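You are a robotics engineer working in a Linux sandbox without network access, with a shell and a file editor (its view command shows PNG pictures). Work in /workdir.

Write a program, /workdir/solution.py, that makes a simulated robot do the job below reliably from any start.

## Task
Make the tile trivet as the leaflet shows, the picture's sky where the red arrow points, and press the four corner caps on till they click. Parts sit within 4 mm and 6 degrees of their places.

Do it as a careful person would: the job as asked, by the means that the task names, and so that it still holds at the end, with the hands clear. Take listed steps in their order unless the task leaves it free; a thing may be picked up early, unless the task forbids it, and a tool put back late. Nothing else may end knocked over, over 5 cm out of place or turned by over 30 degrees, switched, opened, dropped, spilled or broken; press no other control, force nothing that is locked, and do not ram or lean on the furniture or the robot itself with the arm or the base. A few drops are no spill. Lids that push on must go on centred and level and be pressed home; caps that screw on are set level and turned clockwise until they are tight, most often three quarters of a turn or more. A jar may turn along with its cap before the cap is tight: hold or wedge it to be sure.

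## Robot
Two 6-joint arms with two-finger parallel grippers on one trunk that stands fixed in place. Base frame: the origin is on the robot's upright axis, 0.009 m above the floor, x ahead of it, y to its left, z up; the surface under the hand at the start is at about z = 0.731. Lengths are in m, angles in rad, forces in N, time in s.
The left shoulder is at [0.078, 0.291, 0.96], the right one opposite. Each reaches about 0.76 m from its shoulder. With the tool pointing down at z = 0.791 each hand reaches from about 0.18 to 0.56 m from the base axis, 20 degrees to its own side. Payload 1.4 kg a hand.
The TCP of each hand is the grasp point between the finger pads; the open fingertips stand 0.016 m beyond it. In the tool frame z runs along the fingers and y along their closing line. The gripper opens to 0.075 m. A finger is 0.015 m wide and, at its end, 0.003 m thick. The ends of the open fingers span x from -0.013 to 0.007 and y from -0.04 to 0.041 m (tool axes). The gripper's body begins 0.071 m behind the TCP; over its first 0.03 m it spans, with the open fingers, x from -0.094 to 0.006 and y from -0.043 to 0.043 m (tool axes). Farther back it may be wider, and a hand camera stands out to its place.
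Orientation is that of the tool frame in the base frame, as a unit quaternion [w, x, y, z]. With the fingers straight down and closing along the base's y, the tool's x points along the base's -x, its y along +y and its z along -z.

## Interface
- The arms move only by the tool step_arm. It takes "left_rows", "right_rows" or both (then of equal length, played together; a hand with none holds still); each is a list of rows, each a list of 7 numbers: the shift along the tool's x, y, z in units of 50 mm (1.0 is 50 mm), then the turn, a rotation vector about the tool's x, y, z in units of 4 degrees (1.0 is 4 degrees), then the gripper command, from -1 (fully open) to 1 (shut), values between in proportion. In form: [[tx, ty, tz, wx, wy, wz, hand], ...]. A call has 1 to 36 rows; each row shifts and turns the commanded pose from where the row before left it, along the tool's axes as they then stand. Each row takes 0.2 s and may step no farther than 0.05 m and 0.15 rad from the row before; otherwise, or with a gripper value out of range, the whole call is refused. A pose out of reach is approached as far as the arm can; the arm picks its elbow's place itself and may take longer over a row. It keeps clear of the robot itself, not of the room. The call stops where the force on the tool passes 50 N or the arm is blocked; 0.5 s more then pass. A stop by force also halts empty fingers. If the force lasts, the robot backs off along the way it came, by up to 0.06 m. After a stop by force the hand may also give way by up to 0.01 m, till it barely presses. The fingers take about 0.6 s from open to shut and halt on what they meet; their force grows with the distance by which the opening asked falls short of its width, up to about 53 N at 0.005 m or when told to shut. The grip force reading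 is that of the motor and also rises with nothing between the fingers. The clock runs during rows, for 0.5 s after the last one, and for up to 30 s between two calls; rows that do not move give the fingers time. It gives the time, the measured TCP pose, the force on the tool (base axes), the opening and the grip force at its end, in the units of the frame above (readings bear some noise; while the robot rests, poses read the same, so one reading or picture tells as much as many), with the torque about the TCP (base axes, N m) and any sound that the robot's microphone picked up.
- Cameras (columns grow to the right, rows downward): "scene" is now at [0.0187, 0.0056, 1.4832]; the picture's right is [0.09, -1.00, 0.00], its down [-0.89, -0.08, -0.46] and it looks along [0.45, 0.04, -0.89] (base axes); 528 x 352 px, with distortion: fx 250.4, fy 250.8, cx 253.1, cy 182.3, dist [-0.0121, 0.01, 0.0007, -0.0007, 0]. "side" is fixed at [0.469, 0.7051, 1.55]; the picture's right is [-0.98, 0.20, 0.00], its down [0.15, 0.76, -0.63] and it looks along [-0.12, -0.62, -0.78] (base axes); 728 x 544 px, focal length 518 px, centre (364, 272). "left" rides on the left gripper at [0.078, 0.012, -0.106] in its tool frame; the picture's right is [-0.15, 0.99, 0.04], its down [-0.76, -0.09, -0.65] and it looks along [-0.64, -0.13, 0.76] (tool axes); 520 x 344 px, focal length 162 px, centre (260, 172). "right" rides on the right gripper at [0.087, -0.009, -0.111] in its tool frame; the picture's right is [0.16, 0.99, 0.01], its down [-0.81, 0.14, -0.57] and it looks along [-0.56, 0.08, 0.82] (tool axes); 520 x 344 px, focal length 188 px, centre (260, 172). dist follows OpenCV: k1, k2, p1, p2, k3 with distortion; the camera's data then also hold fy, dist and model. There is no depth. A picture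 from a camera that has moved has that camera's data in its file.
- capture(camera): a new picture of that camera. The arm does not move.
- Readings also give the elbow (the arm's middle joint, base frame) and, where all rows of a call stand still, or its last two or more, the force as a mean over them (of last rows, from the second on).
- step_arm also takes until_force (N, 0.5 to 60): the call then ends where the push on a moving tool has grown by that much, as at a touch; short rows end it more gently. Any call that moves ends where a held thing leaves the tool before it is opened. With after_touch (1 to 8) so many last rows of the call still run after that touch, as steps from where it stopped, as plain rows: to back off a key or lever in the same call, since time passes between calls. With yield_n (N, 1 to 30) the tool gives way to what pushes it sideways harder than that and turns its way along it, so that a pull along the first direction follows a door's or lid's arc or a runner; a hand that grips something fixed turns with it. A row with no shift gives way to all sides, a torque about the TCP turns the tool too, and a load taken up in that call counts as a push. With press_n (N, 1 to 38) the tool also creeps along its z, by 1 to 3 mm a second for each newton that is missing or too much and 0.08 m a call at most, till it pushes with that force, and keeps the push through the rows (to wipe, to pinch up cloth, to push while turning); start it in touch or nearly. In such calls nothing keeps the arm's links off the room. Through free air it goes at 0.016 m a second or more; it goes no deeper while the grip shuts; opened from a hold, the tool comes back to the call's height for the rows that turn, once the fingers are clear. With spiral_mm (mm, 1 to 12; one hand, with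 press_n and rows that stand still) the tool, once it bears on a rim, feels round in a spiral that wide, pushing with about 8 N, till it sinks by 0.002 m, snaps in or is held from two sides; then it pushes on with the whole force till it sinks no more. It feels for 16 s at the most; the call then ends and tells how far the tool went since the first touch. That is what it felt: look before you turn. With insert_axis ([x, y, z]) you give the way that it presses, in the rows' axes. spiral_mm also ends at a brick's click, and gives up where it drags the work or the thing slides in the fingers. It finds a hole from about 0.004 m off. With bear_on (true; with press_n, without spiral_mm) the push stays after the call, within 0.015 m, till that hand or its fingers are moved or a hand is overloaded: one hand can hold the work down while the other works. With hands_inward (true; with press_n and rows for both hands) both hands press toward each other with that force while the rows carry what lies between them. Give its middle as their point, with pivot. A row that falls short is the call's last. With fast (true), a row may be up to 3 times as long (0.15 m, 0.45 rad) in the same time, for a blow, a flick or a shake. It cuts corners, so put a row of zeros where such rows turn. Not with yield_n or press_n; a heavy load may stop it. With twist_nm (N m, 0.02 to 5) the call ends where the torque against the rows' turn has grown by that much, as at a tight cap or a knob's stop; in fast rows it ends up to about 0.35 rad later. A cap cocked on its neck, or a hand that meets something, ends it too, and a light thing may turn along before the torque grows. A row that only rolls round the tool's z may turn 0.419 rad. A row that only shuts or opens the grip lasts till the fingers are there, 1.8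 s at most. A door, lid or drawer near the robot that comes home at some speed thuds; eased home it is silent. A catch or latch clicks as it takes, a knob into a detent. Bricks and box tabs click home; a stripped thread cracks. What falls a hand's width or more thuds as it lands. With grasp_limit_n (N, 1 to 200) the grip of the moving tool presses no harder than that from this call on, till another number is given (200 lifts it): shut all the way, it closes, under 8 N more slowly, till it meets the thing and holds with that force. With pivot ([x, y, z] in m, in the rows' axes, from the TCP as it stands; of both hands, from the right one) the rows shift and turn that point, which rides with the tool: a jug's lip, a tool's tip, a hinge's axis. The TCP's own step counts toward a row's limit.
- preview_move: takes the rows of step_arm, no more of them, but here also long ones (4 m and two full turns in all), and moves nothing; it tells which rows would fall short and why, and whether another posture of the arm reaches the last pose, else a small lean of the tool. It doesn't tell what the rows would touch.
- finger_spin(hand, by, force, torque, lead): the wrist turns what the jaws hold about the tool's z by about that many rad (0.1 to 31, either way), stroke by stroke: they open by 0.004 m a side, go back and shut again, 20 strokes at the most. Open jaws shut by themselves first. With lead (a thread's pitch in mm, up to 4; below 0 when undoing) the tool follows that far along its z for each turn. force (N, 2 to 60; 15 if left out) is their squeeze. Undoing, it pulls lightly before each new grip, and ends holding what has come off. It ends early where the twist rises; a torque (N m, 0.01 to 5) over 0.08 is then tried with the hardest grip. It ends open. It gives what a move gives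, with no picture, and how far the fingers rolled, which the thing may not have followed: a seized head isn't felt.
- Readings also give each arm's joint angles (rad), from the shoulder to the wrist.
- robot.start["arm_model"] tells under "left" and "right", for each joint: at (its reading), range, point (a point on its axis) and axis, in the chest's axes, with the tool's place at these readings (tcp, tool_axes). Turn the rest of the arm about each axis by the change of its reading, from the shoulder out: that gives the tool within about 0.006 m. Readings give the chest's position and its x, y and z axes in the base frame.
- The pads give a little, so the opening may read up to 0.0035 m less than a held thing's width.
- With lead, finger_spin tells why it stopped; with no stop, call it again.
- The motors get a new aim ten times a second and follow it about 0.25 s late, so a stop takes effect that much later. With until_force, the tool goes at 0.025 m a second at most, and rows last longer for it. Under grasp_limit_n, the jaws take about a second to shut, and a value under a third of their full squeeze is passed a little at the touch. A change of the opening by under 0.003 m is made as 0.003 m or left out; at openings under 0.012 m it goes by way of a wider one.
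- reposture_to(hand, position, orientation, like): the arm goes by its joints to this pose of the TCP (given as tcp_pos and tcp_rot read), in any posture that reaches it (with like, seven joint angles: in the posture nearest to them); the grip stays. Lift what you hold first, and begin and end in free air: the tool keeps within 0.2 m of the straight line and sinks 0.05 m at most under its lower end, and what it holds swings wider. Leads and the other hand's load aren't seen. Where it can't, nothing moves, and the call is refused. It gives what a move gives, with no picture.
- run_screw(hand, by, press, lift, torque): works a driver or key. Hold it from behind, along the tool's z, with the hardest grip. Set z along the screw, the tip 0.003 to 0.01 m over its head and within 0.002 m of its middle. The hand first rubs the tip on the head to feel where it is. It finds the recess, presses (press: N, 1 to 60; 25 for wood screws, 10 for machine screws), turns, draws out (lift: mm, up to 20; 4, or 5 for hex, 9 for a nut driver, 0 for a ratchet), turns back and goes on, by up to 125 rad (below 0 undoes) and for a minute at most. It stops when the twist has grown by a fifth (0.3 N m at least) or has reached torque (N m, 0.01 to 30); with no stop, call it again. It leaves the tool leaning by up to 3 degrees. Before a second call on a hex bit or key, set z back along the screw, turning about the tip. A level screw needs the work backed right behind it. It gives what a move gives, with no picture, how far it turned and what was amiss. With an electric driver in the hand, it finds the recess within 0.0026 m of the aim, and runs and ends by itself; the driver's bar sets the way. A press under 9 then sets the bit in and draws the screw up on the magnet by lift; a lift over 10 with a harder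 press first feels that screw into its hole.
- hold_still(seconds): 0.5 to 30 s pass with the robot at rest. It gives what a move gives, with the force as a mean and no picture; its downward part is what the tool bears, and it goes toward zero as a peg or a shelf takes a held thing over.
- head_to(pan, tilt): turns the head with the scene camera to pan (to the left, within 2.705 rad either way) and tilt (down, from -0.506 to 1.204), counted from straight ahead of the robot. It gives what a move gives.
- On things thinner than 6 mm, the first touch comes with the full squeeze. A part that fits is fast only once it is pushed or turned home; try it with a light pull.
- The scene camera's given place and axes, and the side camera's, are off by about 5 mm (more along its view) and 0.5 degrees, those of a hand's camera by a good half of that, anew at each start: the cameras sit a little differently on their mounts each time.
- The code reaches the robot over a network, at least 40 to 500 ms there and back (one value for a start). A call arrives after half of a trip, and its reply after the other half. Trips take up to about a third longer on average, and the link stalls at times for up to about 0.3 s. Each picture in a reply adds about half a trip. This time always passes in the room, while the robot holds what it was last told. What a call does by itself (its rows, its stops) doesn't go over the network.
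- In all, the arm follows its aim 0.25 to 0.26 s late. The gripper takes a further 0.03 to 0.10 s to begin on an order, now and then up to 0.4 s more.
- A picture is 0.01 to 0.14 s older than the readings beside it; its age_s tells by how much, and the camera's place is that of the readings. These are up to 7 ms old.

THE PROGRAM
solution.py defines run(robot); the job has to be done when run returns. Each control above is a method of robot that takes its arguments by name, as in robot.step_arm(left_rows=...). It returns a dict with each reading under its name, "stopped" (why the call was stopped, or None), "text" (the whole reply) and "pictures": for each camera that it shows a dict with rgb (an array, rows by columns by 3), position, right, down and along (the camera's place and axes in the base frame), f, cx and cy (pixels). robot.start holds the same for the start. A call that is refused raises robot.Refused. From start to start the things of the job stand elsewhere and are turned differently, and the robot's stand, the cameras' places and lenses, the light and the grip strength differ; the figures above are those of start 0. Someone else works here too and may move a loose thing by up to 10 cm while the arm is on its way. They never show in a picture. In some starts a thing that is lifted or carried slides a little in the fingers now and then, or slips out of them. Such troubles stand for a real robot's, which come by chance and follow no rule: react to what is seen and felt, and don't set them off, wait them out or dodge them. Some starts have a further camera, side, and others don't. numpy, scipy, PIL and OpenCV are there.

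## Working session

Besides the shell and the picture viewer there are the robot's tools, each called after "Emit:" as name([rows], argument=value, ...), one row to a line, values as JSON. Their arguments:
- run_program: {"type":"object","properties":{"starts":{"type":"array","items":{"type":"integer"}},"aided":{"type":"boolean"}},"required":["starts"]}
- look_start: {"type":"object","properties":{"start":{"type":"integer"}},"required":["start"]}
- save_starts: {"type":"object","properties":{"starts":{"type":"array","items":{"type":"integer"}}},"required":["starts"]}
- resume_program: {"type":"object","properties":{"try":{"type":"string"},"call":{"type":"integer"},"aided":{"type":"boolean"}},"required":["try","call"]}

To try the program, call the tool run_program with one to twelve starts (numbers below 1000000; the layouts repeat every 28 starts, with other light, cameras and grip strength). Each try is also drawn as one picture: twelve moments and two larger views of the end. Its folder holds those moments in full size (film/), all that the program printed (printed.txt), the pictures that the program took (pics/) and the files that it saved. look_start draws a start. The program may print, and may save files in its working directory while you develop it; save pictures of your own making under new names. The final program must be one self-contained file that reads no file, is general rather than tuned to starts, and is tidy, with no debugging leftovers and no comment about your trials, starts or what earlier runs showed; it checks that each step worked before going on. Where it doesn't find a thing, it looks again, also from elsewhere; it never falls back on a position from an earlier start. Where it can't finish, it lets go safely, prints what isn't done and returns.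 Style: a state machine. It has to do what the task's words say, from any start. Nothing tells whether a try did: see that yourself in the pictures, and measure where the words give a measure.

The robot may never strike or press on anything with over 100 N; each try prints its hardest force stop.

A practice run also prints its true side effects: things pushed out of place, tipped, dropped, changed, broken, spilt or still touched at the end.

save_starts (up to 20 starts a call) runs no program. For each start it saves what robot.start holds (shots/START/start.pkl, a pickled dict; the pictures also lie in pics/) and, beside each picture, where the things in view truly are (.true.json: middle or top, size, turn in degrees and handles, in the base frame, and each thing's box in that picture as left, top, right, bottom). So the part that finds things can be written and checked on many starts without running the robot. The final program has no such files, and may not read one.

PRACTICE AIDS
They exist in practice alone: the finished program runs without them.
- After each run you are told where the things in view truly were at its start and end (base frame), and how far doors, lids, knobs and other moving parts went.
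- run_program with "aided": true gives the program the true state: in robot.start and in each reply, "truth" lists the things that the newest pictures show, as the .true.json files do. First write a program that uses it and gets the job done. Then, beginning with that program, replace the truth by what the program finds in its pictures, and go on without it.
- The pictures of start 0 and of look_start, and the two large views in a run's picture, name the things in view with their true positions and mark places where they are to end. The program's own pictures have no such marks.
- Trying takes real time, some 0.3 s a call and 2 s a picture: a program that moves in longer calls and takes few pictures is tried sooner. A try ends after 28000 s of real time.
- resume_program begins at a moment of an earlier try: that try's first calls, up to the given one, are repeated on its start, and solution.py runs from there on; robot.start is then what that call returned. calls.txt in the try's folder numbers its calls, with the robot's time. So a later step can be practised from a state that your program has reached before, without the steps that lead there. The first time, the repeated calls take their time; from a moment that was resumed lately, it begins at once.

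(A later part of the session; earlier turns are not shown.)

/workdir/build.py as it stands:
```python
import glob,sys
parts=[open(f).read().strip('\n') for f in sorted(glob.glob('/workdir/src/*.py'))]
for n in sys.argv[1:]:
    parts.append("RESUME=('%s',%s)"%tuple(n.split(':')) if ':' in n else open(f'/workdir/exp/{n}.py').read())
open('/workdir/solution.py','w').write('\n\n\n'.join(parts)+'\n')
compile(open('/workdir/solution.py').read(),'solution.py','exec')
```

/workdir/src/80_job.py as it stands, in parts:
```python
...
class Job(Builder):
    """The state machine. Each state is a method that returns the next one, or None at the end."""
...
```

```bash
cd /workdir && cat src/50*.py src/60*.py
```

```text
# ---------------------------------------------------------------- the table and what is on it

TABLE_HEIGHT = 0.735  # roughly; the calibration finds it
CELL = 2 * MM
MAP_X, MAP_Y = np.arange(0, 1.0, CELL), np.arange(-0.9, 0.9, CELL)
COLUMNS = MM * np.array([box(55, 55, 850, 990, 60, y) for y in (-300, 300)])
ALL_TURNS = {"board": np.arange(0, 360, 10) * DEG, "tile": np.arange(0, 360, 15) * DEG,
             "rail": np.arange(-90, 90, 3) * DEG, "cap": np.zeros(1)}
SMALL_TURNS = {"board": np.arange(-12, 13, 2) * DEG, "tile": np.arange(-15, 16, 3) * DEG,
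               "rail": np.arange(-5, 6) * DEG, "cap": np.zeros(1)}
FAIR_LIKENESS, GOOD_LIKENESS = 0.5, 0.68


class Part:
    """A piece of the kit: where it lies, and its slot on the board once it is built in."""

    def __init__(self, name, shape):
        self.name, self.shape = name, shape
        self.pose = None
        self.slot = None
        self.score = 0.0


def map_cells(points):
    """Index of the map cell under each point."""
    return (np.clip(np.round((points[..., 1] - MAP_Y[0]) / CELL), 0, len(MAP_Y) - 1).astype(int),
            np.clip(np.round((points[..., 0] - MAP_X[0]) / CELL), 0, len(MAP_X) - 1).astype(int))


def depth_inside(mask):
    return CELL * cv2.distanceTransform(mask.astype(np.uint8), cv2.DIST_L2, 5)


def footprint(pose, corners):
    """The four corners of a box's base, in map pixels."""
    (x0, y0, _), (x1, y1, _) = corners
    rows, columns = map_cells(carried(pose, np.array([[x0, y0, 0], [x1, y0, 0],
                                                      [x1, y1, 0], [x0, y1, 0]])))
    return np.int32(np.c_[columns, rows])


class Table:
    """What is known of the table top: its height, its free area and the kit's parts."""

    def __init__(self, arms, scale, board_pose):
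        self.arms, self.unit = arms, scale * MM
        self.height = board_pose[2, 3] - BOARD_HEIGHT * self.unit
        self.board = Part("board", board_shape(scale))
        self.board.pose = board_pose
        self.parts = [Part(f"tile {column + 1} of row {row + 1}", tile_shape(scale, row, column))
                      for row in range(3) for column in range(4)]
        for name, shape, count in (("short rail", rail_shape(scale, False), 2),
                                   ("long rail", rail_shape(scale, True), 2),
                                   ("cap", cap_shape(scale), 4)):
            self.parts += [Part(name, shape) for _ in range(count)]
        self.bare = self.top = self.fixtures = self.earlier = self.changed = None
        self.false_finds = []

    def loose(self):
        return [part for part in self.parts if part.slot is None and part.pose is not None]

    def built(self):
        return [part for part in self.parts if part.slot is not None]

    def missing(self):
        return [part for part in self.parts if part.slot is None and part.pose is None]

    def lying_in(self, area):
        return [part for part in self.loose()
                if area[map_cells(carried(part.pose, part.shape.underside))].any()]

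    def solids(self, without=None):
        """Shape and pose of the board, as far as it is built, and of the loose parts."""
        return [(part.shape, part.pose) for part in [self.board] + self.loose() if part is not without]

    def laid_flat(self, view):
        rgb, seen = view.from_above(shift(z=self.height), MAP_X, MAP_Y)
        return tones(cv2.GaussianBlur(rgb, (0, 0), 1.5)), seen

    def find_surface(self, view):
        """Maps the bare table: the even surface that surrounds the board."""
        picture, seen = self.laid_flat(view)
        around = self.area([self.board], 0.08) & ~self.area([self.board], 0.02) & seen
        alike = (np.abs(picture - np.median(picture[around], 0)) < [0.3, 0.07, 0.1]).all(2)
        contrast = length(cv2.morphologyEx(picture, cv2.MORPH_GRADIENT, np.ones((3, 3))))
        patches = ndimage.label(depth_inside(seen & alike & (contrast < 0.04)) > 4 * MM)[0]
        touching = np.flatnonzero(np.bincount(patches[around & (patches > 0)]) > 50)
        span = np.zeros(patches.shape, np.uint8)
        core = np.isin(patches, touching).astype(np.uint8)
        cv2.fillConvexPoly(span, cv2.convexHull(cv2.findNonZero(core)), 1)
        near = MAP_X < self.board.pose[0, 3] + 0.1
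        self.bare = depth_inside(~((core > 0) | (patches > 0) & (span > 0) & near)) < 0.01

    def find_fixtures(self):
        """Maps what is neither table nor kit; behind the table's near edge it may stand tall."""
        self.bare |= self.area([self.board] + self.loose(), 0.015)
        self.top = depth_inside(depth_inside(~self.bare) < 0.018) > 0.018
        behind = ~self.top & np.maximum.accumulate(self.top, 1)
        self.fixtures = np.minimum(2 * depth_inside(behind), 0.3)
        for corners in grown(np.array([PLATFORM, *COLUMNS]), 5 * MM):
            cv2.fillConvexPoly(self.fixtures, footprint(shift(), corners), corners[1, 2] - self.height)

    @staticmethod
    def area(parts, margin, moves=(shift(),)):
        """The map cells under these parts, after each of the moves."""
        mask = np.zeros((len(MAP_Y), len(MAP_X)), np.uint8)
        for part in parts:
            for move in moves:
                bulk = grown(np.outer([-1, 1], part.shape.size), margin)
                cv2.fillConvexPoly(mask, footprint(move @ part.pose, bulk), 1)
        return mask > 0

    def relief(self, without=None):
        """Height of all things above the table, each with a 45 degree skirt as a margin."""
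        layers = []
        for shape, pose in self.solids(without):
            for corners in shape.boxes:
                top = pose[2, 3] + corners[1, 2] - self.height
                layers += [(top - skirt, footprint(pose, grown(corners, skirt)))
                           for skirt in np.arange(0, min(top, 0.012), CELL)]
        heights = np.zeros_like(self.fixtures)
        for height, corners in sorted(layers, key=lambda layer: layer[0]):
            cv2.fillConvexPoly(heights, corners, height)
        return np.maximum(heights, self.fixtures)

    def review(self, view, undisturbed):
        """Follows the board and the loose parts in a new scene picture; forgets what is gone."""
        board = self.board
        guess, _ = view.search(board.shape, board.pose, 0.14, np.arange(-40, 41, 4) * DEG, 5 * MM)
        board.pose, _ = view.measure(board.shape, guess, spread=ON_TABLE * [1, 1, 1e-3, 1e-3, 1e-3, 1])
        for part in self.loose():
            if view.shows(carried(part.pose, part.shape.underside)).mean() > 0.8:
                pose, score = view.search(part.shape, part.pose, 0.012, SMALL_TURNS[part.shape.kind], 3 * MM)
                if score < part.score - 0.12:
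                    part.pose, undisturbed = None, False
                elif length(origin(pose) - origin(part.pose)) > 0.01:
                    part.pose = pose
                part.score = max(part.score, score - 0.03)
        picture, seen = self.laid_flat(view)
        picture -= np.median(picture[seen & self.bare], 0)
        if undisturbed or self.earlier is None:
            self.earlier = picture
        self.changed = cv2.blur(length(picture - self.earlier), (7, 7)) > 0.12

    def doubt(self, part):
        """Forgets where a part lies, and is slower to find it there again."""
        self.false_finds.append((part.shape, origin(part.pose)))
        part.pose = None

    def identify(self, view, part):
        """Checks in a close picture which tile lies there, and which way up."""
        turns = np.add.outer(np.arange(0, 360, 90), [-8, 0, 8]).ravel() * DEG
        found = {tile: view.search(tile.shape, part.pose, 0.021, turns, 3 * MM) for tile in self.parts
                 if tile.shape.kind == "tile" and tile.slot is None}
        tile = max(found, key=lambda other: found[other][1] + 0.02 * (other is part))
        pose, score = found[tile]
        if score > GOOD_LIKENESS and (tile is not part or abs(between(part.pose, pose)[5]) > 45 * DEG):
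            part.pose = None
            tile.pose, tile.score = pose, FAIR_LIKENESS
            raise Setback(f"the {part.name} looks different from close by")

    def discover(self, views, least):
        """Looks all over the table for the missing parts."""
        missing = self.missing()
        self.match(views, [part for part in missing if part.shape.kind != "cap"], least, 0.09, 0.35)
        self.match(views, [part for part in missing if part.shape.kind == "cap"], least, 0.05, 0.8)
        self.find_fixtures()

    def match(self, views, missing, least, window, least_table):
        """Gives the parts the best matches that have enough table in a window round them.

        On the board, it only takes places where the picture has changed.
        """
        middle = shift(0.47, -0.05, self.height)
        known = self.bare | self.area([self.board] + self.loose(), 0.012) | (MAP_X < 0.225)
        table = cv2.blur(np.float32(known), (int(window / CELL),) * 2)
        scores, turns = {}, {}
        for shape in {part.shape for part in missing}:
            places, scores[shape], turns[shape] = map(np.array, zip(*(
                view.likeness(shape, middle, (0.35, 0.75), ALL_TURNS[shape.kind], 4 * MM) for view in views)))
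            points = carried(middle, places[0])
            scores[shape] -= np.maximum(least_table - table[map_cells(points)], 0)
            for doubted, spot in self.false_finds:
                scores[shape] -= 0.15 * (doubted is shape) * (length(points - spot) < 0.03)
        while missing:
            taken = self.area(self.loose(), 6 * MM) | self.area([self.board], 6 * MM) & ~self.changed
            vacant = ~taken[map_cells(points)]
            part = max(missing, key=lambda other: (scores[other.shape] * vacant).max())
            missing.remove(part)
            shape = part.shape
            which, best = np.unravel_index((scores[shape] * vacant).argmax(), scores[shape].shape)
            guess = level(*points[best], turns[shape][which, best])
            pose, score = views[which].search(shape, self.rested(shape, guess, origin(views[which].pose)),
                                              0.004, SMALL_TURNS[shape.kind], 3 * MM)
            if min(score, scores[shape][which, best] + 0.1) > least:
                part.pose, part.score = pose, FAIR_LIKENESS if which else score

    def rested(self, shape, pose, eye):
        """Moves a part that was seen from the eye up along that line, onto the board under it."""
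        boxes = grown(self.board.shape.boxes, 2 * MM)
        for height in np.array([RAIL_HEIGHT, TILE_HEIGHT, 0]) * self.unit + self.board.pose[2, 3]:
            higher = shift(*(eye - origin(pose)) * (height - pose[2, 3]) / (eye[2] - pose[2, 3])) @ pose
            points = carried(inverse(self.board.pose) @ higher, shape.underside)[:, None]
            if ((points > boxes[:, 0]) & (points < boxes[:, 1])).all(2).any(1).mean() > 0.5:
                return higher
        return pose


def find_board(view, shape, height):
    """The bare board's pose anywhere in the scene picture; its height follows from its size."""
    guess, score = view.search(shape, shift(0.47, 0, height), (0.28, 0.55), ALL_TURNS["board"], 6 * MM)
    pose, share = view.fit(shape, guess, [0.02, 0.02, 0.08, 1e-4, 1e-4, 0.1], radii=(6, 4, 3, 2, 2))
    if score < FAIR_LIKENESS or share < 0.4:
        raise Setback("the board is not in view")
    return pose
# ---------------------------------------------------------------- planning

HOVER = 0.045
JAW_ROOM = 0.009
CARRY_TILTS = np.array([-30, -15, 0, 10, 20, 30, 38, 45]) * DEG
BUILD_TILTS = np.array([-10, 0, 5, 10, 15, 20, 25, 30]) * DEG
# Costs rank the ways to do a thing: about 0 is easy, 10 is risky.
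DETOUR_COST, AWKWARD_SLOT, AWKWARD_GRASP, HOPELESS = 4.0, 3.0, 9.0, 100.0
Move = collections.namedtuple("Move", "cost arm part grasp goal")


def cheapest(moves):
    return min(moves, key=lambda move: move.cost)


def hand_points(opening):
    """Points on the outside of the gripper and its camera, in the tool's frame."""
    finger = MM * np.array([[7, 0, 16], [-7, 0, 16], [7, 3, 16], [0, 3, 16], [-7, 3, 16], [-17, 3, 6],
                            [-32, 4, -9], [-55, 15, -32], [-90, 30, -71], [7, 12, -9], [7, 30, -52]])
    body = MM * np.array([[6, 46, -75], [0, 46, -105], [-94, 46, -105], [-80, 30, -170],
                          [-10, 35, -170], [85, 25, -92], [103, 25, -105], [45, 10, -125]])
    half = np.r_[finger + [0, opening / 2, 0], body]
    return np.r_[half, half * [1, -1, 1]]


def opening_for(shape):
    return 2 * shape.size[1] + JAW_ROOM


def grasps_for(shape, building):
    """Tool poses in the part's frame, and what each costs.

    For building, tiles are held at their upper and lower edges, and rails so that the
    hand camera sees one of their holes.
    """
    sides, offsets = np.array([0, 180]), np.zeros(1)
    if shape.kind == "cap":
        sides = np.arange(0, 360, 20)
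    elif shape.kind == "tile":
        sides, offsets = (sides, [0.004]) if building else (np.arange(0, 360, 90), [-0.008, 0.004, 0.016])
    else:
        offsets = [shape.size[0] - 0.076] if building else np.linspace(-0.7, 0.7, 7) * shape.size[0]
    side, offset, tilt = combinations(sides * DEG, offsets, BUILD_TILTS if building else CARRY_TILTS)
    corner = 7 * MM * np.sin(tilt)
    spots = spin(Z, side) @ shift(corner - offset, 0, 2 * MM + np.abs(corner))
    cost = (tilt / (0.25 if building else 0.5)) ** 2 + 2 * (offset / shape.size[0]) ** 2
    return hand_at(spots, tilt), cost


def effort(table, relief, arm, poses, opening):
    """What it costs to have the hand at these poses: infinite out of reach, high among things."""
    cost = np.full(poses.shape[:-2], np.inf)
    able = arm.reaches(poses)
    able[able] = arm.reaches(raised(poses[able], HOVER))
    points = carried(poses[able], hand_points(opening))
    intrusion = np.maximum(relief[map_cells(points)] + table.height - points[..., 2], 0).max(-1, initial=0)
    elbow = arm.joints_for(poses[able])[:, 2]
    cost[able] = (np.minimum((intrusion / 0.0025) ** 2, 4000 * intrusion)
                  + 8 * np.maximum(0.85 - elbow, 0) + 3 * np.maximum(elbow - 2.5, 0))
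    return cost


def grasp_costs(table, arm, part, poses, building):
    """The cost of each grasp for the part lying at each of the poses."""
    grasps, cost = grasps_for(part.shape, building)
    return cost + effort(table, table.relief(part), arm, poses[:, None] @ grasps, opening_for(part.shape))


def easiest_grasp(table, part, poses):
    return np.min([grasp_costs(table, arm, part, poses, False).min(1) for arm in table.arms], 0)


def slot_costs(table, arm, shape, slots, boards):
    """The cost of each grasp at each slot, for each pose of the board, which has to stay in sight."""
    hands = slots[:, None] @ grasps_for(shape, True)[0]
    aside = np.maximum(length(origin(hands @ arm.mount)[..., :2]) - 0.16, 0)
    return 80 * aside + effort(table, table.fixtures, arm, boards[:, None, None] @ hands, opening_for(shape))


def best_of(part, arm, cost, goals, grasps):
    goal, grasp = np.unravel_index(cost.argmin(), cost.shape)
    return Move(cost.min(), arm, part, grasps[grasp], goals[goal])


def best_build(table, part, slots):
    """The cheapest way to bring the part straight to its slot."""
    board = table.board.pose
    return cheapest(best_of(part, arm, grasp_costs(table, arm, part, part.pose[None], True)
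                            + slot_costs(table, arm, part.shape, slots, board[None])[0],
                            board @ slots, grasps_for(part.shape, True)[0]) for arm in table.arms)


def resting_places(table, part, reserved=False):
    """Free poses on the table for the part, and what each costs for being cramped."""
    others = [other for other in [table.board] + table.loose() if other is not part]
    room = depth_inside(table.top & ~(table.area(others, 0) | reserved) & (MAP_X > 0.2))
    turns = {"cap": [0, 90, 180, 270], "tile": np.arange(0, 360, 30), "rail": np.arange(0, 360, 15)}
    x, y, turn = combinations(np.arange(0.24, 0.58, 0.02), np.arange(-0.66, 0.6, 0.02), turns[part.shape.kind])
    poses = level(x, y, table.height, turn * DEG)
    clearance = room[map_cells(carried(poses, part.shape.underside))].min(1)
    free = np.flatnonzero(clearance >= min(0.012, clearance.max()))
    chosen = np.random.default_rng(0).permutation(free)[:1500]
    return poses[chosen], 100 * np.maximum(0.028 - clearance[chosen], 0)


def best_detour(table, part, slots, board, reserved=False):
    """The cheapest move to a place on the table from which the part can be built in."""
    places, cramped = resting_places(table, part, reserved)
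    onward = np.min([(grasp_costs(table, arm, part, places, True)
                      + slot_costs(table, arm, part.shape, slots, board[None])[0].min(0)).min(1)
                     for arm in table.arms], 0)
    # Failing that, a place between the arms lets the other one take over.
    onward = np.minimum(onward, 10 + 30 * length(origin(places)[:, :2] - [0.33, 0]))
    later = DETOUR_COST + cramped + onward + 2 * length(origin(places) - origin(part.pose))
    grasps, counted_twice = grasps_for(part.shape, False)
    return cheapest(best_of(part, arm, grasp_costs(table, arm, part, part.pose[None], False) - counted_twice
                            + grasp_costs(table, arm, part, places, False) + later[:, None],
                            places, grasps) for arm in table.arms)


def best_drag(table, part):
    """The best way to drag a part by a fingertip on its top, to where it is easier to grasp."""
    bearing, way = np.meshgrid(np.arange(0, 360, 20) * DEG, np.arange(0.02, 0.11, 0.02), indexing="ij")
    goals = shift(way * np.cos(bearing), way * np.sin(bearing)) @ part.pose
    relief, cells = table.relief(part), map_cells(carried(goals, part.shape.underside))
    bumps = np.abs((relief - table.fixtures)[cells] + table.height - part.pose[2, 3]) + 0.02 * ~table.top[cells]
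    goals, crossing = goals.reshape(-1, 4, 4), 3000 * bumps.mean(2).cumsum(1).ravel()
    later = np.minimum(easiest_grasp(table, part, goals), 20 + 60 * length(origin(goals)[:, :2] - [0.35, 0]))
    x, y, swing, lean, twist = combinations([-1, 0, 1], [-1, 0, 1], np.arange(0, 360, 45) * DEG,
                                            np.array([5, 25, 42, 50, 57]) * DEG, np.array([-90, 0, 90]) * DEG)
    inner = np.clip(part.shape.size - 0.01, 0, 0.06)
    spots = carried(part.pose, np.c_[x * inner[0], y * inner[1], 0 * x + part.shape.size[2]])
    heel = shift(7 * MM * np.cos(twist), -3 * MM * np.sin(twist))
    moves = []
    for arm in table.arms:
        away = origin(part.pose) - SHOULDERS[arm.side]
        hands = hand_at(level(*spots.T, swing + np.arctan2(away[1], away[0])), lean) @ spin(Z, twist) @ heel
        cost = effort(table, relief, arm, hands, 0) + (lean / 0.5) ** 2 + np.abs(x) + np.abs(y)
        best = cost.argsort()[:60]
        touches = inverse(part.pose) @ hands[best]
        cost = cost[best] + effort(table, relief, arm, goals[:, None] @ touches, 0)
        moves.append(best_of(part, arm, cost + (later + crossing + 10 * way.ravel())[:, None], goals, touches))
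    return cheapest(moves)


def step_costs(table, steps, boards):
    """What each of the steps costs at best, for each pose of the board."""
    shapes = {part.name: part.shape for part in table.parts}
    return np.array([np.min([(slot_costs(table, arm, shapes[name], slots[:1], boards)[:, 0]
                              + grasps_for(shapes[name], True)[1]).min(1) for arm in table.arms], 0)
                     for name, slots in steps])


def awkwardness(table, steps, boards):
    work = step_costs(table, steps, boards).clip(0, 10)
    return 0.5 * work.sum(0) + 5 * np.maximum(work - AWKWARD_SLOT / 2, 0).sum(0)


def best_tow(table, steps):
    """The best way to pull the board by a peg into easier reach, and the area that it sweeps.

    Its cost is negative if the tow is worth while.
    """
    board = table.board
    present = awkwardness(table, steps, board.pose[None])
    side, tilt = combinations(np.arange(0, 360, 30) * DEG, np.array([0, 20]) * DEG)
    bearing = np.arange(0, 360, 20) * DEG
    pull = 0.02 * np.c_[np.cos(bearing), np.sin(bearing), 0 * bearing]
    crowd = np.array([carried(part.pose, part.shape.underside) for part in table.loose()])
    tows = []
    for peg in [origin(slots[0]) for name, slots in steps if name == "cap"]:
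        stages = [board.pose]
        for _ in range(7):  # the board swings into line behind the peg
            hitch = origin(stages[-1] @ shift(*peg))
            turn = np.cross(hitch - origin(stages[-1]), pull)[:, 2] / (2 * peg @ peg)
            stages.append(level(*(hitch + pull).T, heading(stages[-1]) + turn) @ shift(*-peg))
        stages = np.array(stages[1:])
        near = np.abs(carried(inverse(stages)[:, :, None], crowd)) < board.shape.size + [4 * MM, 4 * MM, 1]
        crossed = np.logical_or.accumulate(near.all(4).any(3)).sum(2).ravel()
        goals = stages.reshape(-1, 4, 4)
        overhang = (~table.top[map_cells(carried(goals, board.shape.underside))]).sum(1)
        later = (awkwardness(table, steps, goals) - present + DETOUR_COST + 2.5 * crossed
                 + 3 * overhang + 15 * length(origin(goals) - origin(board.pose)))
        grasps = hand_at(shift(*peg) @ spin(Z, side) @ shift(3 * MM * tilt, 0, 1.5 * MM + 7 * MM * tilt), tilt)
        for arm in table.arms:
            cost = effort(table, table.fixtures, arm, np.r_[[board.pose], goals][:, None] @ grasps, 0.02)
            cost = cost[0] + cost[1:] + 4 * tilt + later[:, None]
            far, direction = np.unravel_index(cost.min(1).argmin(), stages.shape[:2])
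            tows.append((best_of(board, arm, cost, goals, grasps), stages[:far + 1, direction]))
    tow, stages = min(tows, key=lambda option: option[0].cost)
    return tow, table.area([board], 4 * MM, stages @ inverse(board.pose))


def leaflet(unit):
    """The steps in their order: the part's name and the poses on the board that it may take."""
    def slots(x, y, z, turns):
        return level(x * unit, y * unit, z * unit, np.array(turns) * DEG)

    side, top = PEGS[1]
    packed = TILE_WIDTH * np.array([0.5, 1.5, 2.5])  # the tiles get pushed against the rails
    xs, ys = np.r_[packed - FIELD[0], FIELD[0] - packed[0]], FIELD[1] - packed
    return ([("short rail", slots(x, 0, 0, [90, 270])) for x in (-side, side)]
            + [("long rail", slots(0, top, 0, [0, 180]))]
            + [(f"tile {column + 1} of row {row + 1}", slots(x, y, 0, [0]))
               for row, y in enumerate(ys) for column, x in enumerate(xs)]
            + [("long rail", slots(0, -top, 0, [0, 180]))]
            + [("cap", slots(*peg, RAIL_HEIGHT, np.arange(0, 360, 20))) for peg in PEGS])
```

```bash
cd /workdir && cat src/70*.py src/75*.py
```

```text
# ---------------------------------------------------------------- handling

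HEAD_TILT = 1.05


class Handler:
    """Moves the arms over the table, and handles the loose parts."""

    def __init__(self, robot):
        self.robot = robot
        self.arms = [Arm(robot, side) for side in SHOULDERS]
        self.arm = self.arms[0]  # the one at work
        self.table = None
        self.pan, self.scene_error = None, shift()

    def travel(self, arm, goal):
        """Takes the hand to the goal, over whatever lies between."""
        path = arm.route(goal)
        if self.table:
            points = hand_points(max(arm.width, arm.opening))
            if arm.load:
                points = np.r_[points, carried(arm.hold, arm.load.shape.underside)]
            points = carried(path, points)
            ground = self.table.relief(arm.load)[map_cells(points)] + self.table.height
            lift = (ground + 0.01 - points[..., 2]).max(1).clip(0, 0.12)
            path = raised(path, ndimage.uniform_filter1d(ndimage.maximum_filter1d(lift, 25), 13))
        arm.follow(np.r_[straight(arm.pose, path[0]), path, straight(path[-1], goal)], 0.04)
        arm.settle(goal, 6 * MM, most_strain=0.05)

    def park(self, arm):
        outward = np.sign(SHOULDERS[arm.side][1])
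        aside = hand_at(level(0.2, 0.56 * outward, 0.96, 1.1 * outward))
        if length(origin(aside) - origin(arm.pose)) > 0.03:
            self.travel(arm, aside)

    def call(self, arm, goal):
        """Brings an arm to the goal with the other one out of the way."""
        self.park(next(other for other in self.arms if other is not arm))
        self.arm = arm
        self.travel(arm, goal)

    def overview(self, pan=0.0):
        """The scene camera's picture with both arms out of the way."""
        for arm in sorted(self.arms, key=lambda arm: -abs(arm.pose[1, 3])):
            self.park(arm)
        if pan != self.pan:
            self.robot.head_to(pan=pan, tilt=HEAD_TILT)
            self.pan = pan
        picture = self.robot.capture(camera="scene")["pictures"]["scene"]
        return View(picture, camera_pose(picture) @ self.scene_error)

    def locate(self, view, part, reach):
        """Measures a loose part in a hand camera's picture."""
        shape = part.shape
        guess, score = view.search(shape, part.pose, reach, SMALL_TURNS[shape.kind], 1.5 * MM)
        pose, share = view.measure(shape, guess, self.table.solids(part))
        if min(score, share) < 0.3 or score + share < 1.1:
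            self.table.doubt(part)
            raise Setback(f"the {part.name} is not where it was seen")
        part.pose = pose

    def approach(self, move, opening):
        """Brings the hand just above its grasp on a loose part, steering by eye."""
        _, arm, part, grasp, _ = move
        arm.opening = opening
        self.call(arm, raised(part.pose @ grasp, HOVER))
        view = arm.look()
        if part.shape.kind == "tile":
            self.table.identify(view, part)
        self.locate(view, part, 0.025)
        for attempt in range(5):
            if not arm.reaches(part.pose @ grasp, 0.01):
                break
            arm.go(raised(part.pose @ grasp, part.shape.size[2] + 5 * MM))
            self.locate(arm.look(), part, 0.008)
            if length((origin(part.pose @ grasp) - origin(arm.pose))[:2]) < (2 + 0.4 * attempt) * MM:
                return
        raise Setback(f"the hand does not get over the {part.name}")

    def touch_down(self, depth):
        """Lowers the hand until it rests lightly on something, about this far below."""
        arm = self.arm
        arm.nudge(-UP * (depth + 2 * MM))
        for _ in range(8):
            before = arm.pose[2, 3]
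            arm.nudge(-UP * 2 * MM)
            if before - arm.pose[2, 3] < 0.5 * MM:
                return
        raise Setback("found nothing to rest on")

    def rise(self, height):
        self.arm.settle(raised(self.arm.pose, height), 5 * MM, most_strain=0.15)

    def let_go(self, room=6 * MM):
        arm = self.arm
        arm.grip(arm.width + room)
        arm.load = arm.hold = None
        self.rise(0.025)

    def pick(self, move):
        _, arm, part, grasp, _ = move
        self.approach(move, opening_for(part.shape))
        arm.settle(part.pose @ grasp, 1.2 * MM)
        arm.grip(0)
        if abs(arm.width - 2 * part.shape.size[1] + 1 * MM) > 3 * MM:
            raise Setback(f"the fingers missed the {part.name}")
        along, _, deep = origin(inverse(arm.pose) @ part.pose) - origin(inverse(grasp))
        arm.load, arm.hold = part, shift(along, 0, deep) @ inverse(grasp)
        part.score = FAIR_LIKENESS
        arm.go(raised(arm.pose, 0.02))
        self.check_hold(arm.look())

    def check_hold(self, view):
        """Measures how the part sits in the fingers."""
        arm, shape = self.arm, self.arm.load.shape
        if not arm.holds():
            raise Setback(f"the {arm.load.name} slipped out")
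        turn, spread = np.arctan2(-arm.hold[1, 0], arm.hold[1, 1]), IN_HAND * OUTLINE_ONLY
        if shape.kind != "cap":
            turn, spread = np.round(turn / (90 * DEG)) * 90 * DEG, IN_HAND
        slides = shift(*combinations(np.arange(-12, 13) * MM, [-MM, 0, MM]))
        slides = slides[length(origin(slides)) < shape.size[0] / 3]
        pose, share = view.fit(shape, view.choose(shape, arm.pose @ slides @ arm.hold @ spin(Z, turn)), spread)
        if share < 0.4:
            raise Setback(f"the {arm.load.name} has shifted in the fingers")
        arm.hold = inverse(arm.pose) @ pose @ spin(Z, -turn)

    def put_down(self, goal):
        """Sets the held part on the table."""
        arm, part = self.arm, self.arm.load
        self.travel(arm, raised(goal @ inverse(arm.hold), HOVER))
        if not arm.holds():
            raise Setback(f"the {part.name} slipped out")
        arm.go(raised(goal @ inverse(arm.hold), 4 * MM))
        self.touch_down((arm.pose @ arm.hold)[2, 3] - self.table.height)
        pose = arm.pose @ arm.hold
        part.pose = level(pose[0, 3], pose[1, 3], self.table.height, heading(pose))
        self.let_go()

    def drag(self, move):
        """Slides a part along with the shut fingers bearing on its top."""
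        _, arm, part, touch, goal = move
        way = origin(goal) - origin(part.pose)
        self.approach(move, 0)
        arm.settle(raised(part.pose @ touch, 4 * MM), 2 * MM)
        self.touch_down(3 * MM)
        arm.nudge(-UP * 9 * MM)
        arm.nudge(way * (1 + 8 * MM / length(way)))
        part.pose, part.score = shift(*way) @ part.pose, GOOD_LIKENESS
        self.rise(0.03)
# ---------------------------------------------------------------- building

class Builder(Handler):
    """Fits the parts to the board."""

    def sight_board(self, view):
        """The board's pose as the working arm's camera sees it now."""
        arm, board = self.arm, self.table.board
        others = [(arm.load.shape, arm.pose @ arm.hold)] if arm.load else []
        pose, share = view.measure(board.shape, board.pose, others)
        if share < 0.78:
            guess, _ = view.search(board.shape, board.pose, 0.03, SMALL_TURNS["board"], 2 * MM)
            pose, share = max((pose, share), view.measure(board.shape, guess, others),
                              key=lambda found: found[1])
        if share < 0.5:
            raise Setback("the board is not where it was")
        board.pose = level(pose[0, 3], pose[1, 3], board.pose[2, 3], heading(pose))
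        return pose

    def hand_to(self, arm, hand, opening):
        """Lowers the empty hand to a pose on the board; returns that pose in the base frame."""
        arm.opening = opening
        self.call(arm, raised(self.table.board.pose @ hand, 0.022))
        hand = self.sight_board(arm.look()) @ hand
        arm.settle(raised(hand, 0.014), 2.5 * MM)
        arm.settle(hand, 1.4 * MM)
        return hand

    def fingers_to(self, spot, turns=(0, 180)):
        """Brings the handier arm's shut fingers to a spot on the board, a flat side toward its y."""
        turn, tilt, roll = combinations(np.array(turns) * DEG, BUILD_TILTS, np.array([-10, 0, 10]) * DEG)
        hands = hand_at(spot @ spin(Z, turn) @ shift(z=7 * MM * np.abs(np.sin(tilt))), tilt, roll)
        poses = self.table.board.pose @ hands
        costs = np.array([effort(self.table, self.table.fixtures, arm, poses, 0)
                          + 0.2 * length(arm.joints_for(poses) - arm.joints) + 2 * (arm is not self.arm)
                          + (tilt / 0.3) ** 2 + (roll / 0.12) ** 2 for arm in self.arms])
        if np.isinf(costs.min()):
            raise Setback("the board is out of reach")
        which, best = np.unravel_index(costs.argmin(), costs.shape)
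        return self.hand_to(self.arms[which], hands[best], 0)

    def tow(self, move):
        """Pulls the board along the table by one of its pegs."""
        arm = move.arm
        self.hand_to(arm, move.grasp, 0.02)
        arm.grip(0)
        if not 2 * MM < arm.width < 0.01:
            raise Setback("the fingers missed the peg")
        goal = move.goal @ move.grasp
        strain = arm.settle(raised(goal, arm.pose[2, 3] - goal[2, 3]), 5 * MM, most_strain=0.1)
        arm.nudge(-0.8 * strain, 0.01)
        self.let_go(0.025)

    def align(self, goal, tolerance):
        """Steers the held part to a pose over the board by eye; returns the board's pose."""
        arm = self.arm
        for attempt in range(10):
            view = arm.look()
            self.check_hold(view)
            board = self.sight_board(view)
            if self.miss(board @ goal) < tolerance * (1 + 0.15 * attempt):
                return board
            for _ in range(2):
                if self.miss(board @ goal) > tolerance:
                    arm.go(board @ goal @ inverse(arm.hold))
        raise Setback(f"the {arm.load.name} does not come to rest over its place")

    def offset(self, place):
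        """How far the two ends of the held part are from a place, in its axes."""
        ends = np.outer([-1, 1], [self.arm.load.shape.size[0], 0, 0])
        return carried(inverse(place) @ self.arm.pose @ self.arm.hold, ends) - ends

    def miss(self, place):
        return length(self.offset(place) * [1, 1, 0.4]).max()

    def release(self, slot):
        """Lets go of the held part on the board."""
        pose = self.arm.pose @ self.arm.hold
        self.arm.load.pose = level(pose[0, 3], pose[1, 3], (self.table.board.pose @ slot)[2, 3], heading(pose))
        self.let_go()

    def thread(self, slot):
        """Lowers the held part onto its pegs; returns its slot's pose in the base frame."""
        arm = self.arm
        peg_top = PEG_HEIGHT * self.table.unit - slot[2, 3] - arm.load.shape.boxes[-1, 0, 2]
        for _ in range(4):
            place = self.align(raised(slot, peg_top + 4 * MM), 0.9 * MM) @ slot
            arm.nudge(-UP * 0.015, 0.004)
            for radius in 4 * MM, 7 * MM, 10 * MM, 13 * MM:
                if self.offset(place)[:, 2].max() > peg_top - 5 * MM:
                    arm.stir(radius)
            if self.offset(place)[:, 2].max() < peg_top - 5 * MM:
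                return place
            arm.nudge(UP * 0.014)
        raise Setback(f"the {arm.load.name} does not go onto its peg")

    def fit_rail(self, part, slot):
        """Threads a rail onto its two pegs, presses it down and feels that it is."""
        place = self.thread(slot)
        tiled = any(other.shape.kind == "tile" for other in self.table.built())
        self.touch_down(max(self.offset(place)[:, 2].mean() - tiled * TILE_HEIGHT * self.table.unit, 0))
        self.release(slot)
        for along in 0, 0.7, -0.7, 0:
            above = self.fingers_to(raised(slot, 0.012) @ shift(*part.shape.size * [along, 0, 1]),
                                    range(0, 360, 30))
            self.arm.nudge(-UP * 0.024)
            gap = 0.012 - (above - self.arm.pose)[2, 3]
            self.rise(0.025)
            if along == 0 and -5 * MM < gap < 1.5 * MM:
                return
        raise Setback("the rail does not go all the way down")

    def push_tile(self, slot, turn, way):
        """Pushes a tile home along its y, turned by turn, from this far out."""
        spot = slot @ spin(Z, turn) @ shift(0, -TILE_WIDTH / 2 * self.table.unit - way - 0.011, 3 * MM)
        self.fingers_to(spot)
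        direction = (self.table.board.pose @ spot)[:3, 1]
        self.arm.nudge(direction * (way + 0.014))
        self.arm.nudge(-direction * 0.011)
        self.rise(0.025)

    def misplacement(self, view, board, part, slot):
        """How far a tile lies from its slot (x, y and turn), and how sure that is."""
        whole, place = self.table.board.shape, board @ slot
        guess, score = view.search(whole.joined(part.shape, slot).excerpt(part.shape, slot), place,
                                   0.015, SMALL_TURNS["tile"], 1.5 * MM)
        pose, share = view.measure(part.shape, guess)
        return between(place, pose if share > 0.7 else guess)[[0, 1, 5]], score

    def true_up(self, part, slot):
        """Looks at a tile on the board and pushes it until it sits in its slot."""
        for tolerance in np.array([1.8, 2.2, 2.6, 3, 3.5]) * MM:
            view = self.arm.look()
            (x, y, turn), score = self.misplacement(view, self.sight_board(view), part, slot)
            if score < FAIR_LIKENESS:
                break
            if max(abs(x), abs(y), abs(turn) * 0.04) < tolerance:
                return
            if x > tolerance and slot[0, 3] < TILE_WIDTH * self.table.unit:
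                self.push_tile(slot @ shift(0, y), np.pi / 2, x)
            else:
                self.push_tile(slot, 0, max(-y, 0) + 2 * MM)
        raise Setback(f"the {part.name} is not in its place")

    def slide_in(self, start, way):
        """Slides a row's last tile up along the right rail, past its neighbour's corner."""
        arm, right, up = self.arm, start[:3, 0], start[:3, 1]
        arm.nudge(right * 9 * MM)
        for _ in range(3):
            arm.nudge(up * 0.02)
            if self.offset(start)[:, 1].mean() > 0.012:
                arm.nudge(up * (way - 0.02))
                return
            arm.nudge(-up * 0.02)
            arm.nudge(right * 4 * MM)
        raise Setback("the row's last tile does not go in")

    def lay_tile(self, part, slot):
        """Sets a tile against its neighbour or rail, short of its place, and pushes it home."""
        width, short = TILE_WIDTH * self.table.unit, 0.013
        column = round(slot[0, 3] / width + 1.5)
        start = slot @ (shift(-4 * MM, -width - 8 * MM) if column == 3 else shift(4 * MM, -short))
        self.align(raised(start, 0.019), 2 * MM)
        board = self.align(raised(start, 2.5 * MM), 1.3 * MM)
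        if column == 3:
            self.slide_in(board @ start, (slot - start)[1, 3] - short)
        else:
            self.arm.nudge(board[:3, 0] * -9 * MM)
        self.touch_down(1 * MM)
        _, y, height = self.offset(board @ slot).mean(0)
        if height > 5 * MM:
            raise Setback(f"the {part.name} rests on something")
        self.release(slot)
        self.push_tile(slot, 0, -y)
        if column == 2:
            self.push_tile(slot, np.pi / 2, 0)
        self.true_up(part, slot)

    def press_cap(self, part, slot):
        """Sets a cap on its peg and presses it, at last from on top, until it clicks."""
        self.arm.clicked = False
        self.thread(slot)
        clicked = self.arm.press_home()
        self.release(slot)
        for _ in range(2):
            if not clicked:
                self.fingers_to(raised(slot, part.shape.size[2] + 4 * MM), range(0, 360, 30))
                self.arm.clicked = False
                clicked = self.arm.press_home()
                self.rise(0.025)
        if not clicked:
            raise Setback("the cap does not click")
```

```bash
cd /workdir && cat src/80*.py exp/rec.py
```

```text
# ---------------------------------------------------------------- the job

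MOST_SETBACKS, MOST_MOVES, MOST_INSPECTIONS = 12, 50, 4  # for one step of the leaflet


def lookouts(arm, board):
    """Poses well above the table from which the arm's camera sees the board, the best first."""
    random = np.random.default_rng(1)
    x, y, z, turn, tilt, roll = random.uniform([-0.2, -0.2, 0.07, -2.6, -0.3, -0.45],
                                               [0.06, 0.2, 0.18, 2.6, 0.7, 0.45], (8000, 6)).T
    poses = hand_at(shift(*origin(board)) @ level(x, y, z, turn), tilt, roll)
    poses = poses[arm.reaches(poses, 0.1)]
    hand = carried(poses, hand_points(0))
    poses = poses[(hand[..., 0].min(1) > 0.22) & (hand[..., 0].max(1) < board[0, 3] + 0.12)
                  & (hand[..., 2].min(1) > board[2, 3] + 0.06)]
    marks = carried(board, np.c_[tuple(combinations(np.linspace(-0.1, 0.1, 7), np.linspace(-0.08, 0.08, 5), 0))])
    arm.grip(0)
    shown = arm.look().shows(carried(arm.pose @ inverse(poses), marks)).mean(1)
    sight = origin(poses @ arm.mount) - origin(board)
    good = (shown > 0.8) & (length(sight) < 0.33) & (sight[:, 2] > 0.6 * length(sight))
    if not good.any():
        raise Setback("the board is too far away to look at")
    return poses[good][(length(sight) + length(sight[:, :2]) - 10 * shown)[good].argsort()]


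def varied(arm, poses, count):
    """So many of the poses, with postures as different as can be."""
    joints = arm.joints_for(poses) * [3, 2, 1.5, 1.5, 2, 0.8]
    chosen = [length(joints - joints.mean(0)).argmin()]
    while len(chosen) < count:
        chosen.append(length(joints[:, None] - joints[chosen]).min(1).argmax())
    return poses[sorted(chosen, key=lambda index: joints[index, 5])]


class Job(Builder):
    """The state machine. Each state is a method that returns the next one, or None at the end."""

    def __init__(self, robot):
        super().__init__(robot)
        self.steps, self.done = leaflet(MM), []
        self.move = None
        self.setbacks = self.moves = self.unseen = self.inspections_due = 0

    def run(self, state):
        while state:
            try:
                state = state()
            except (Setback, self.robot.Refused) as trouble:
                print("Setback:", trouble)
                self.setbacks += 1
                state = self.recover if self.setbacks < MOST_SETBACKS else self.give_up

    def measure_up(self):
        """Finds the board, and from views of it the kit's scale and the arms' errors."""
        scene = self.overview([0.0, 0.0, 0.4, -0.4][self.setbacks % 4])
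        face = TABLE_HEIGHT + BOARD_HEIGHT * MM
        eye, seen = origin(scene.pose), find_board(scene, board_shape(1), face)
        scale = (eye[2] - face) / (eye[2] - seen[2, 3])
        board, shape = level(*eye + scale * (origin(seen) - eye), heading(seen)), board_shape(scale)
        sightings = {arm: [] for arm in self.arms}
        for arm in self.arms:
            for pose in varied(arm, lookouts(arm, board), 12 + self.setbacks):
                self.call(arm, pose)
                view = arm.look()
                guess, _ = view.search(shape, board, 0.06, SMALL_TURNS["board"], 3 * MM)
                found, share = view.fit(shape, guess, np.repeat([0.02, 0.1], 3), radii=(10, 6, 4, 2, 2))
                if share > 0.8:
                    sightings[arm].append((arm.joints, arm.mount, inverse(view.pose) @ found))
            if len(sightings[arm]) < 8:
                raise Setback("too few good views of the board")
        scene = self.overview(self.pan)
        if length(between(seen, find_board(scene, board_shape(1), face))[[0, 1, 5]] * [1, 1, 0.1]) > 3 * MM:
            raise Setback("the board was moved")
        board, factor = calibrate(sightings, board)
        table = Table(self.arms, scale * factor, board)
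        self.scene_error = (inverse(scene.pose) @ board
                            @ inverse(find_board(scene, table.board.shape, face)) @ scene.pose)
        table.find_surface(self.overview())
        self.table, self.steps, self.setbacks = table, leaflet(table.unit), 0
        return self.survey

    def survey(self):
        """Brings the knowledge of the table up to date."""
        if not self.steps:
            return self.finish
        table, view = self.table, self.overview()
        table.review(view, undisturbed=not self.setbacks)
        table.discover([view], GOOD_LIKENESS)
        self.unseen = min(self.unseen, len(table.missing()))
        return self.plan if self.wanted() and len(table.missing()) == self.unseen else self.look_around

    def look_around(self):
        """Searches for missing parts from elsewhere: with the head turned, then with the hands."""
        table = self.table
        views = [self.overview(pan) for pan in (0.55, -0.55, 0.0)][::-1]
        table.discover(views, GOOD_LIKENESS)
        if table.missing():
            for arm in self.arms:
                arm.opening, outward = 0, np.sign(SHOULDERS[arm.side][1])
                for y in 0.58, 0.36, 0.12:
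                    self.call(arm, hand_at(level(0.32, y * outward, table.height + 0.13, 1.2 * outward)))
                    views.append(arm.look())
            table.discover(views + [self.view_board()], FAIR_LIKENESS)
        self.unseen = len(table.missing())
        return self.plan

    def plan(self):
        """Chooses the next move: first room and reach for the board, then the leaflet's step."""
        table = self.table
        self.moves += 1
        if self.moves > MOST_MOVES:
            return self.give_up
        board, reserved = table.board.pose, False
        in_the_way = table.lying_in(table.area([table.board], -6 * MM))
        if not in_the_way and step_costs(table, self.steps, board[None]).max() > AWKWARD_SLOT:
            self.move, swept = best_tow(table, self.steps)
            if self.move.cost < 0:
                board, reserved, in_the_way = self.move.goal, swept, table.lying_in(swept)
                if not in_the_way:
                    return self.move_board
        parts = in_the_way or self.wanted()
        if not parts:
            raise Setback(f"no {self.steps[0][0]} in sight")
        if not in_the_way and self.inspections_due and self.laid_tiles():
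            return self.inspect
        options, slots = [], dict(self.steps[::-1])
        for part in parts:
            if not in_the_way:
                options.append((best_build(table, part, slots[part.name]), self.build))
            if min((move.cost for move, _ in options), default=np.inf) > DETOUR_COST:
                options.append((best_detour(table, part, slots[part.name], board, reserved), self.move_over))
        if all(easiest_grasp(table, part, part.pose[None])[0] > AWKWARD_GRASP for part in parts):
            options += [(best_drag(table, part), self.draw_in) for part in parts]
        self.move, state = min(options, key=lambda option: option[0].cost)
        if self.move.cost > HOPELESS:
            self.table.doubt(self.move.part)
            raise Setback(f"cannot get at the {self.move.part.name}")
        return state

    def move_board(self):
        self.tow(self.move)
        self.table.board.pose = self.move.goal
        return self.survey

    def draw_in(self):
        self.drag(self.move)
        return self.survey

    def move_over(self):
        self.pick(self.move)
        self.put_down(self.move.goal)
        return self.survey

    def build(self):
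        """Does the leaflet's next step."""
        _, arm, part, _, goal = self.move
        board = self.table.board
        slot = inverse(board.pose) @ goal
        self.pick(self.move)
        self.travel(arm, raised(goal @ inverse(arm.hold), 0.036))
        self.inspections_due = MOST_INSPECTIONS
        {"rail": self.fit_rail, "tile": self.lay_tile, "cap": self.press_cap}[part.shape.kind](part, slot)
        self.done.append((self.steps.pop(0), part, board.shape))
        part.slot, board.shape = slot, board.shape.joined(part.shape, slot)
        self.setbacks = self.moves = 0
        if part.shape.kind != "tile" or len(self.laid_tiles()) % 4:
            self.inspections_due = 0  # only after a setback or a full row
        return self.survey

    def inspect(self):
        """Looks over the laid tiles; one that has shifted is pushed back, one that is gone laid anew."""
        self.inspections_due -= 1
        board, (gone, shifted) = self.table.board, self.faults()
        in_front = [part for part in self.laid_tiles()[-4:] if part in shifted]
        if gone:
            while gone[0].slot is not None:
                step, part, board.shape = self.done.pop()
                part.pose, part.slot = board.pose @ part.slot, None
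                self.steps.insert(0, step)
        elif in_front:
            self.true_up(in_front[0], in_front[0].slot)
        else:
            self.inspections_due = 0
        return self.survey

    def recover(self):
        """Gets the working hand empty and clear of the work."""
        arm, table = self.arm, self.table
        if table is None:
            return self.measure_up
        if arm.holds():
            self.rise(0.03)
            places, cramped = resting_places(table, arm.load)
            cost = (effort(table, table.relief(arm.load), arm, places @ inverse(arm.hold), arm.width + JAW_ROOM)
                    + cramped + 5 * length(origin(places) - origin(arm.pose)))
            self.put_down(places[cost.argmin()])
        elif arm.pose[2, 3] < table.height + 0.12:
            self.let_go()
        arm.load = arm.hold = None
        return self.survey

    def finish(self):
        """Takes a last look at the trivet and clears the hands."""
        self.overview()
        for part in sum(self.faults(), []):
            print("Not done: the", part.name, "is out of its place")
        self.overview()

    def give_up(self):
        print("Not done:", ", ".join(name for name, _ in self.steps))
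        for leave in self.recover, self.overview:
            try:
                leave()
            except (Setback, self.robot.Refused) as trouble:
                print("While clearing the hands:", trouble)

    def wanted(self):
        """The loose parts that would do for the next step."""
        return [part for part in self.table.loose() if part.name == self.steps[0][0]]

    def laid_tiles(self):
        return [part for part in self.table.built() if part.shape.kind == "tile"]

    def view_board(self):
        """A picture of the whole board from the nearer hand."""
        board = self.table.board.pose
        arm = min(self.arms, key=lambda arm: length(origin(board) - SHOULDERS[arm.side]))
        self.park(arm)
        self.call(arm, lookouts(arm, board)[0])
        return arm.look()

    def faults(self):
        """The laid tiles that are gone, and those that have shifted."""
        view = self.view_board()
        board, gone, shifted = self.sight_board(view), [], []
        for part in self.laid_tiles():
            (x, y, turn), score = self.misplacement(view, board, part, part.slot)
            if score < 0.3:
                gone.append(part)
            elif np.hypot(x, y) > 4 * MM or abs(turn) > 6.5 * DEG:
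                shifted.append(part)
        return gone, shifted
# ---- development wrapper: trace, record, checkpoints
import pickle as _pk, os as _os, time as _tm, sys as _sys
np.set_printoptions(precision=1,suppress=True,linewidth=250)
_U=np.repeat([MM,DEG],3)
class _Rec:
    def __init__(s,robot,n=0):
        s.r=robot; s.start=robot.start; s.Refused=robot.Refused; s.n=n; s.t=0; s.last={}
        s.f=open('rec.pkl','wb'); s.keep('start',{},robot.start)
    def keep(s,name,k,r):
        q={a:b for a,b in r.items() if a not in('pictures',)}
        q['pictures']={c:{a:b for a,b in p.items() if a!='rgb'} for c,p in (r.get('pictures') or {}).items()}
        if name=='capture':
            for c,p in r['pictures'].items(): q['pictures'][c]['png']=cv2.imencode('.png',np.asarray(p['rgb']))[1]
        _pk.dump((s.n,name,k,q),s.f); s.f.flush()
    def __getattr__(s,name):
        def f(**k):
            s.n+=1; r=getattr(s.r,name)(**k); s.t=r.get('time_s',s.t); s.keep(name,k,r)
            if name!='capture': s.last=r
            ex=[l for l in r.get('text','').split('\n') if any(w in l for w in('sound','click','thud','heard'))]
            if r.get('stopped') or ex: LOG('  !!',r.get('stopped'),ex)
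            return r
        return f
_G={'log':None,'rob':None,'depth':0,'draw':None}
def LOG(*a):
    print(_G['rob'].n,' '*_G['depth'],*[round(float(x),2) if isinstance(x,(float,np.floating)) else x for x in a],file=_G['log'],flush=True)
def _wrap(cls,name,pre=None,post=None):
    if not hasattr(cls,name): return
    f=getattr(cls,name)
    def g(s,*a,**k):
        if pre: pre(s,*a,**k)
        _G['depth']+=1
        try: r=f(s,*a,**k)
        finally: _G['depth']-=1
        if post: post(r,s,*a,**k)
        return r
    g.__name__=name; setattr(cls,name,g)
def _fitlog(r,v,sh,g,*a,**k):
    LOG('fit',sh.kind,between(g,r[0])/_U,r[1])
    e=sh.edges_from(origin(inverse(r[0])@v.pose)); P=carried(r[0],e[:,:3])
    with open('fits.pkl','ab') as f: _pk.dump((_G['rob'].n,sh.kind,v.pixels(P).astype(np.float32),v.shows(P),v.pose,g,r[0],sh.unit,sh.size),f)
_wrap(View,'fit',post=_fitlog)
_wrap(View,'search',post=lambda r,v,sh,g,*a:v.pose[2,3]<1.3 and a[-1]!=3*MM and LOG('search',sh.kind,(between(g,r[0])/_U)[[0,1,5]],r[1]))
def _looklog(v,a):
    with open('looks.pkl','ab') as f: _pk.dump((_G['rob'].n,a.side,v.pose,a.pose,a.width),f)
_wrap(Arm,'look',post=_looklog)
def _n0(s,*a,**k): s._p=s.pose
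_wrap(Arm,'nudge',_n0,lambda r,s,v,*a,**k:LOG('nudge',v/MM,k or '','->',(origin(s.pose)-origin(s._p))/MM,between(s._p,s.pose)[3:]/DEG,np.array(r[s.side+'_contact_force'])))
_wrap(Arm,'go',_n0,lambda r,s,g,*a,**k:LOG('go',(origin(g)-origin(s._p))/MM,'left',(origin(g)-origin(s.pose))/MM,between(s.pose,g)[3:]/DEG))
_wrap(Arm,'grip',_n0,lambda r,s,o,**k:LOG('grip',o/MM,s.width/MM,(origin(s.pose)-origin(s._p))/MM))
_wrap(Handler,'travel',lambda s,a,g,*r,**k:LOG('travel',a.side,origin(g)/MM,a.joints_for(g)))
for _n in 'pick put_down let_go touch_down align fit_rail lay_tile push_tile press_cap fingers_to tow drag thread true_up view_board'.split():
    _wrap(Job,_n,lambda s,*a,_n=_n,**k:LOG(_n))
_wrap(Job,'offset',post=lambda r,*a:LOG('offset',r.ravel()/MM))
_wrap(Job,'misplacement',post=lambda r,s,v,b,p,sl:LOG('MISPL',p.name,r[0]/[MM,MM,DEG],r[1]))
_wrap(Arm,'press',_n0,lambda r,s,f:LOG('press',f,(origin(s.pose)-origin(s._p))/MM,between(s._p,s.pose)[3:]/DEG,np.array(_G['rob'].last[s.side+'_contact_force']),s.width/MM,s.clicked))
_wrap(Arm,'stir',_n0,lambda r,s,f:LOG('stir',f/MM,(origin(s.pose)-origin(s._p))/MM))
def _d0(T,*a): T._m=T.missing()
def _d1(r,T,v,least):
    m=T._m; del T._m
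    if m: LOG('FOUND',len(v),least,'; '.join(p.name.replace('tile ','t').replace(' of row ','r')+(' none' if p.pose is None else ' %d,%d,%d %d %.2f'%(*(origin(p.pose)-UP*T.height)/MM,heading(p.pose)/DEG,p.score)) for p in m))
_wrap(Table,'discover',_d0,_d1)
_cal=calibrate
def calibrate(si,b):
    r=_cal(si,b); LOG('CAL',origin(r[0])/MM,r[1],[len(v) for v in si.values()])
    for a in si: LOG('CAL',a.side,a.errors/ERROR_SPREAD)
    return r
def _state(name):
    def pre(s):
        LOG('STATE',name,s.steps[0][0] if s.steps else '','t=%d real=%d'%(_G['rob'].t,_tm.time()-_G['t0']))
        if name in('build','move_over','draw_in','move_board'): c=s.move; LOG('STATE  move',c.cost,c.arm.side,c.part.name,origin(c.part.pose)[:2]/MM,round(heading(c.part.pose)/DEG),'->',origin(c.goal)[:2]/MM,round(heading(c.goal)/DEG),'tilt',np.arcsin(c.grasp[2,0])/DEG)
        if name=='plan':
            _os.makedirs('ck',exist_ok=True)
            with open('ck/%d.pkl'%_G['rob'].n,'wb') as f: _P(f).dump({k:v for k,v in s.__dict__.items() if k not in('move',)})
    return pre
class _P(_pk.Pickler):
    def persistent_id(s,o):
        if o is _G['rob']: return 'robot'
        if isinstance(o,type) and globals().get(o.__name__) is o: return o.__name__
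class _L(_pk.Unpickler):
    def persistent_load(s,i): return _G['rob'] if i=='robot' else globals()[i]
for _n in 'measure_up survey plan move_over build recover inspect move_board draw_in look_around finish give_up'.split(): _wrap(Job,_n,_state(_n))
_print=print
def print(*a,**k):
    if 'file' not in k and _G['log']: LOG('PRINT',*a)
    _print(*a,**k)
RESUME=None
def run(robot):
    _G['log']=open('log.txt','w'); _G['t0']=_tm.time(); _G['rob']=rob=_Rec(robot,RESUME[1] if RESUME else 0)
    job=Job(rob); _G['job']=job
    if RESUME:
        job.__dict__.update(_L(open('/workdir/runs/%s/ck/%d.pkl'%RESUME,'rb')).load())
        T=job.table; N=Table(T.arms,T.unit/MM,T.board.pose); T.board.shape=N.board.shape
        for p,q in zip(T.parts,N.parts):
            p.shape=q.shape
            for k,v in q.__dict__.items(): p.__dict__.setdefault(k,v)
            if p.slot is not None: T.board.shape=T.board.shape.joined(p.shape,p.slot)
        for k,v in N.__dict__.items(): T.__dict__.setdefault(k,v)
        if 'after_resume' in globals(): return after_resume(job)
    job.run(job.plan if RESUME else job.measure_up)
```

```bash
cd /workdir && cat > src/90_run.py <<'EOF'
def run(robot):
    job = Job(robot)
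    job.run(job.measure_up)
EOF
python build.py rec && nproc && free -g | head -2
```

```text
2
               total        used        free      shared  buff/cache   available
Mem:               3           0           2           0           0           3
```

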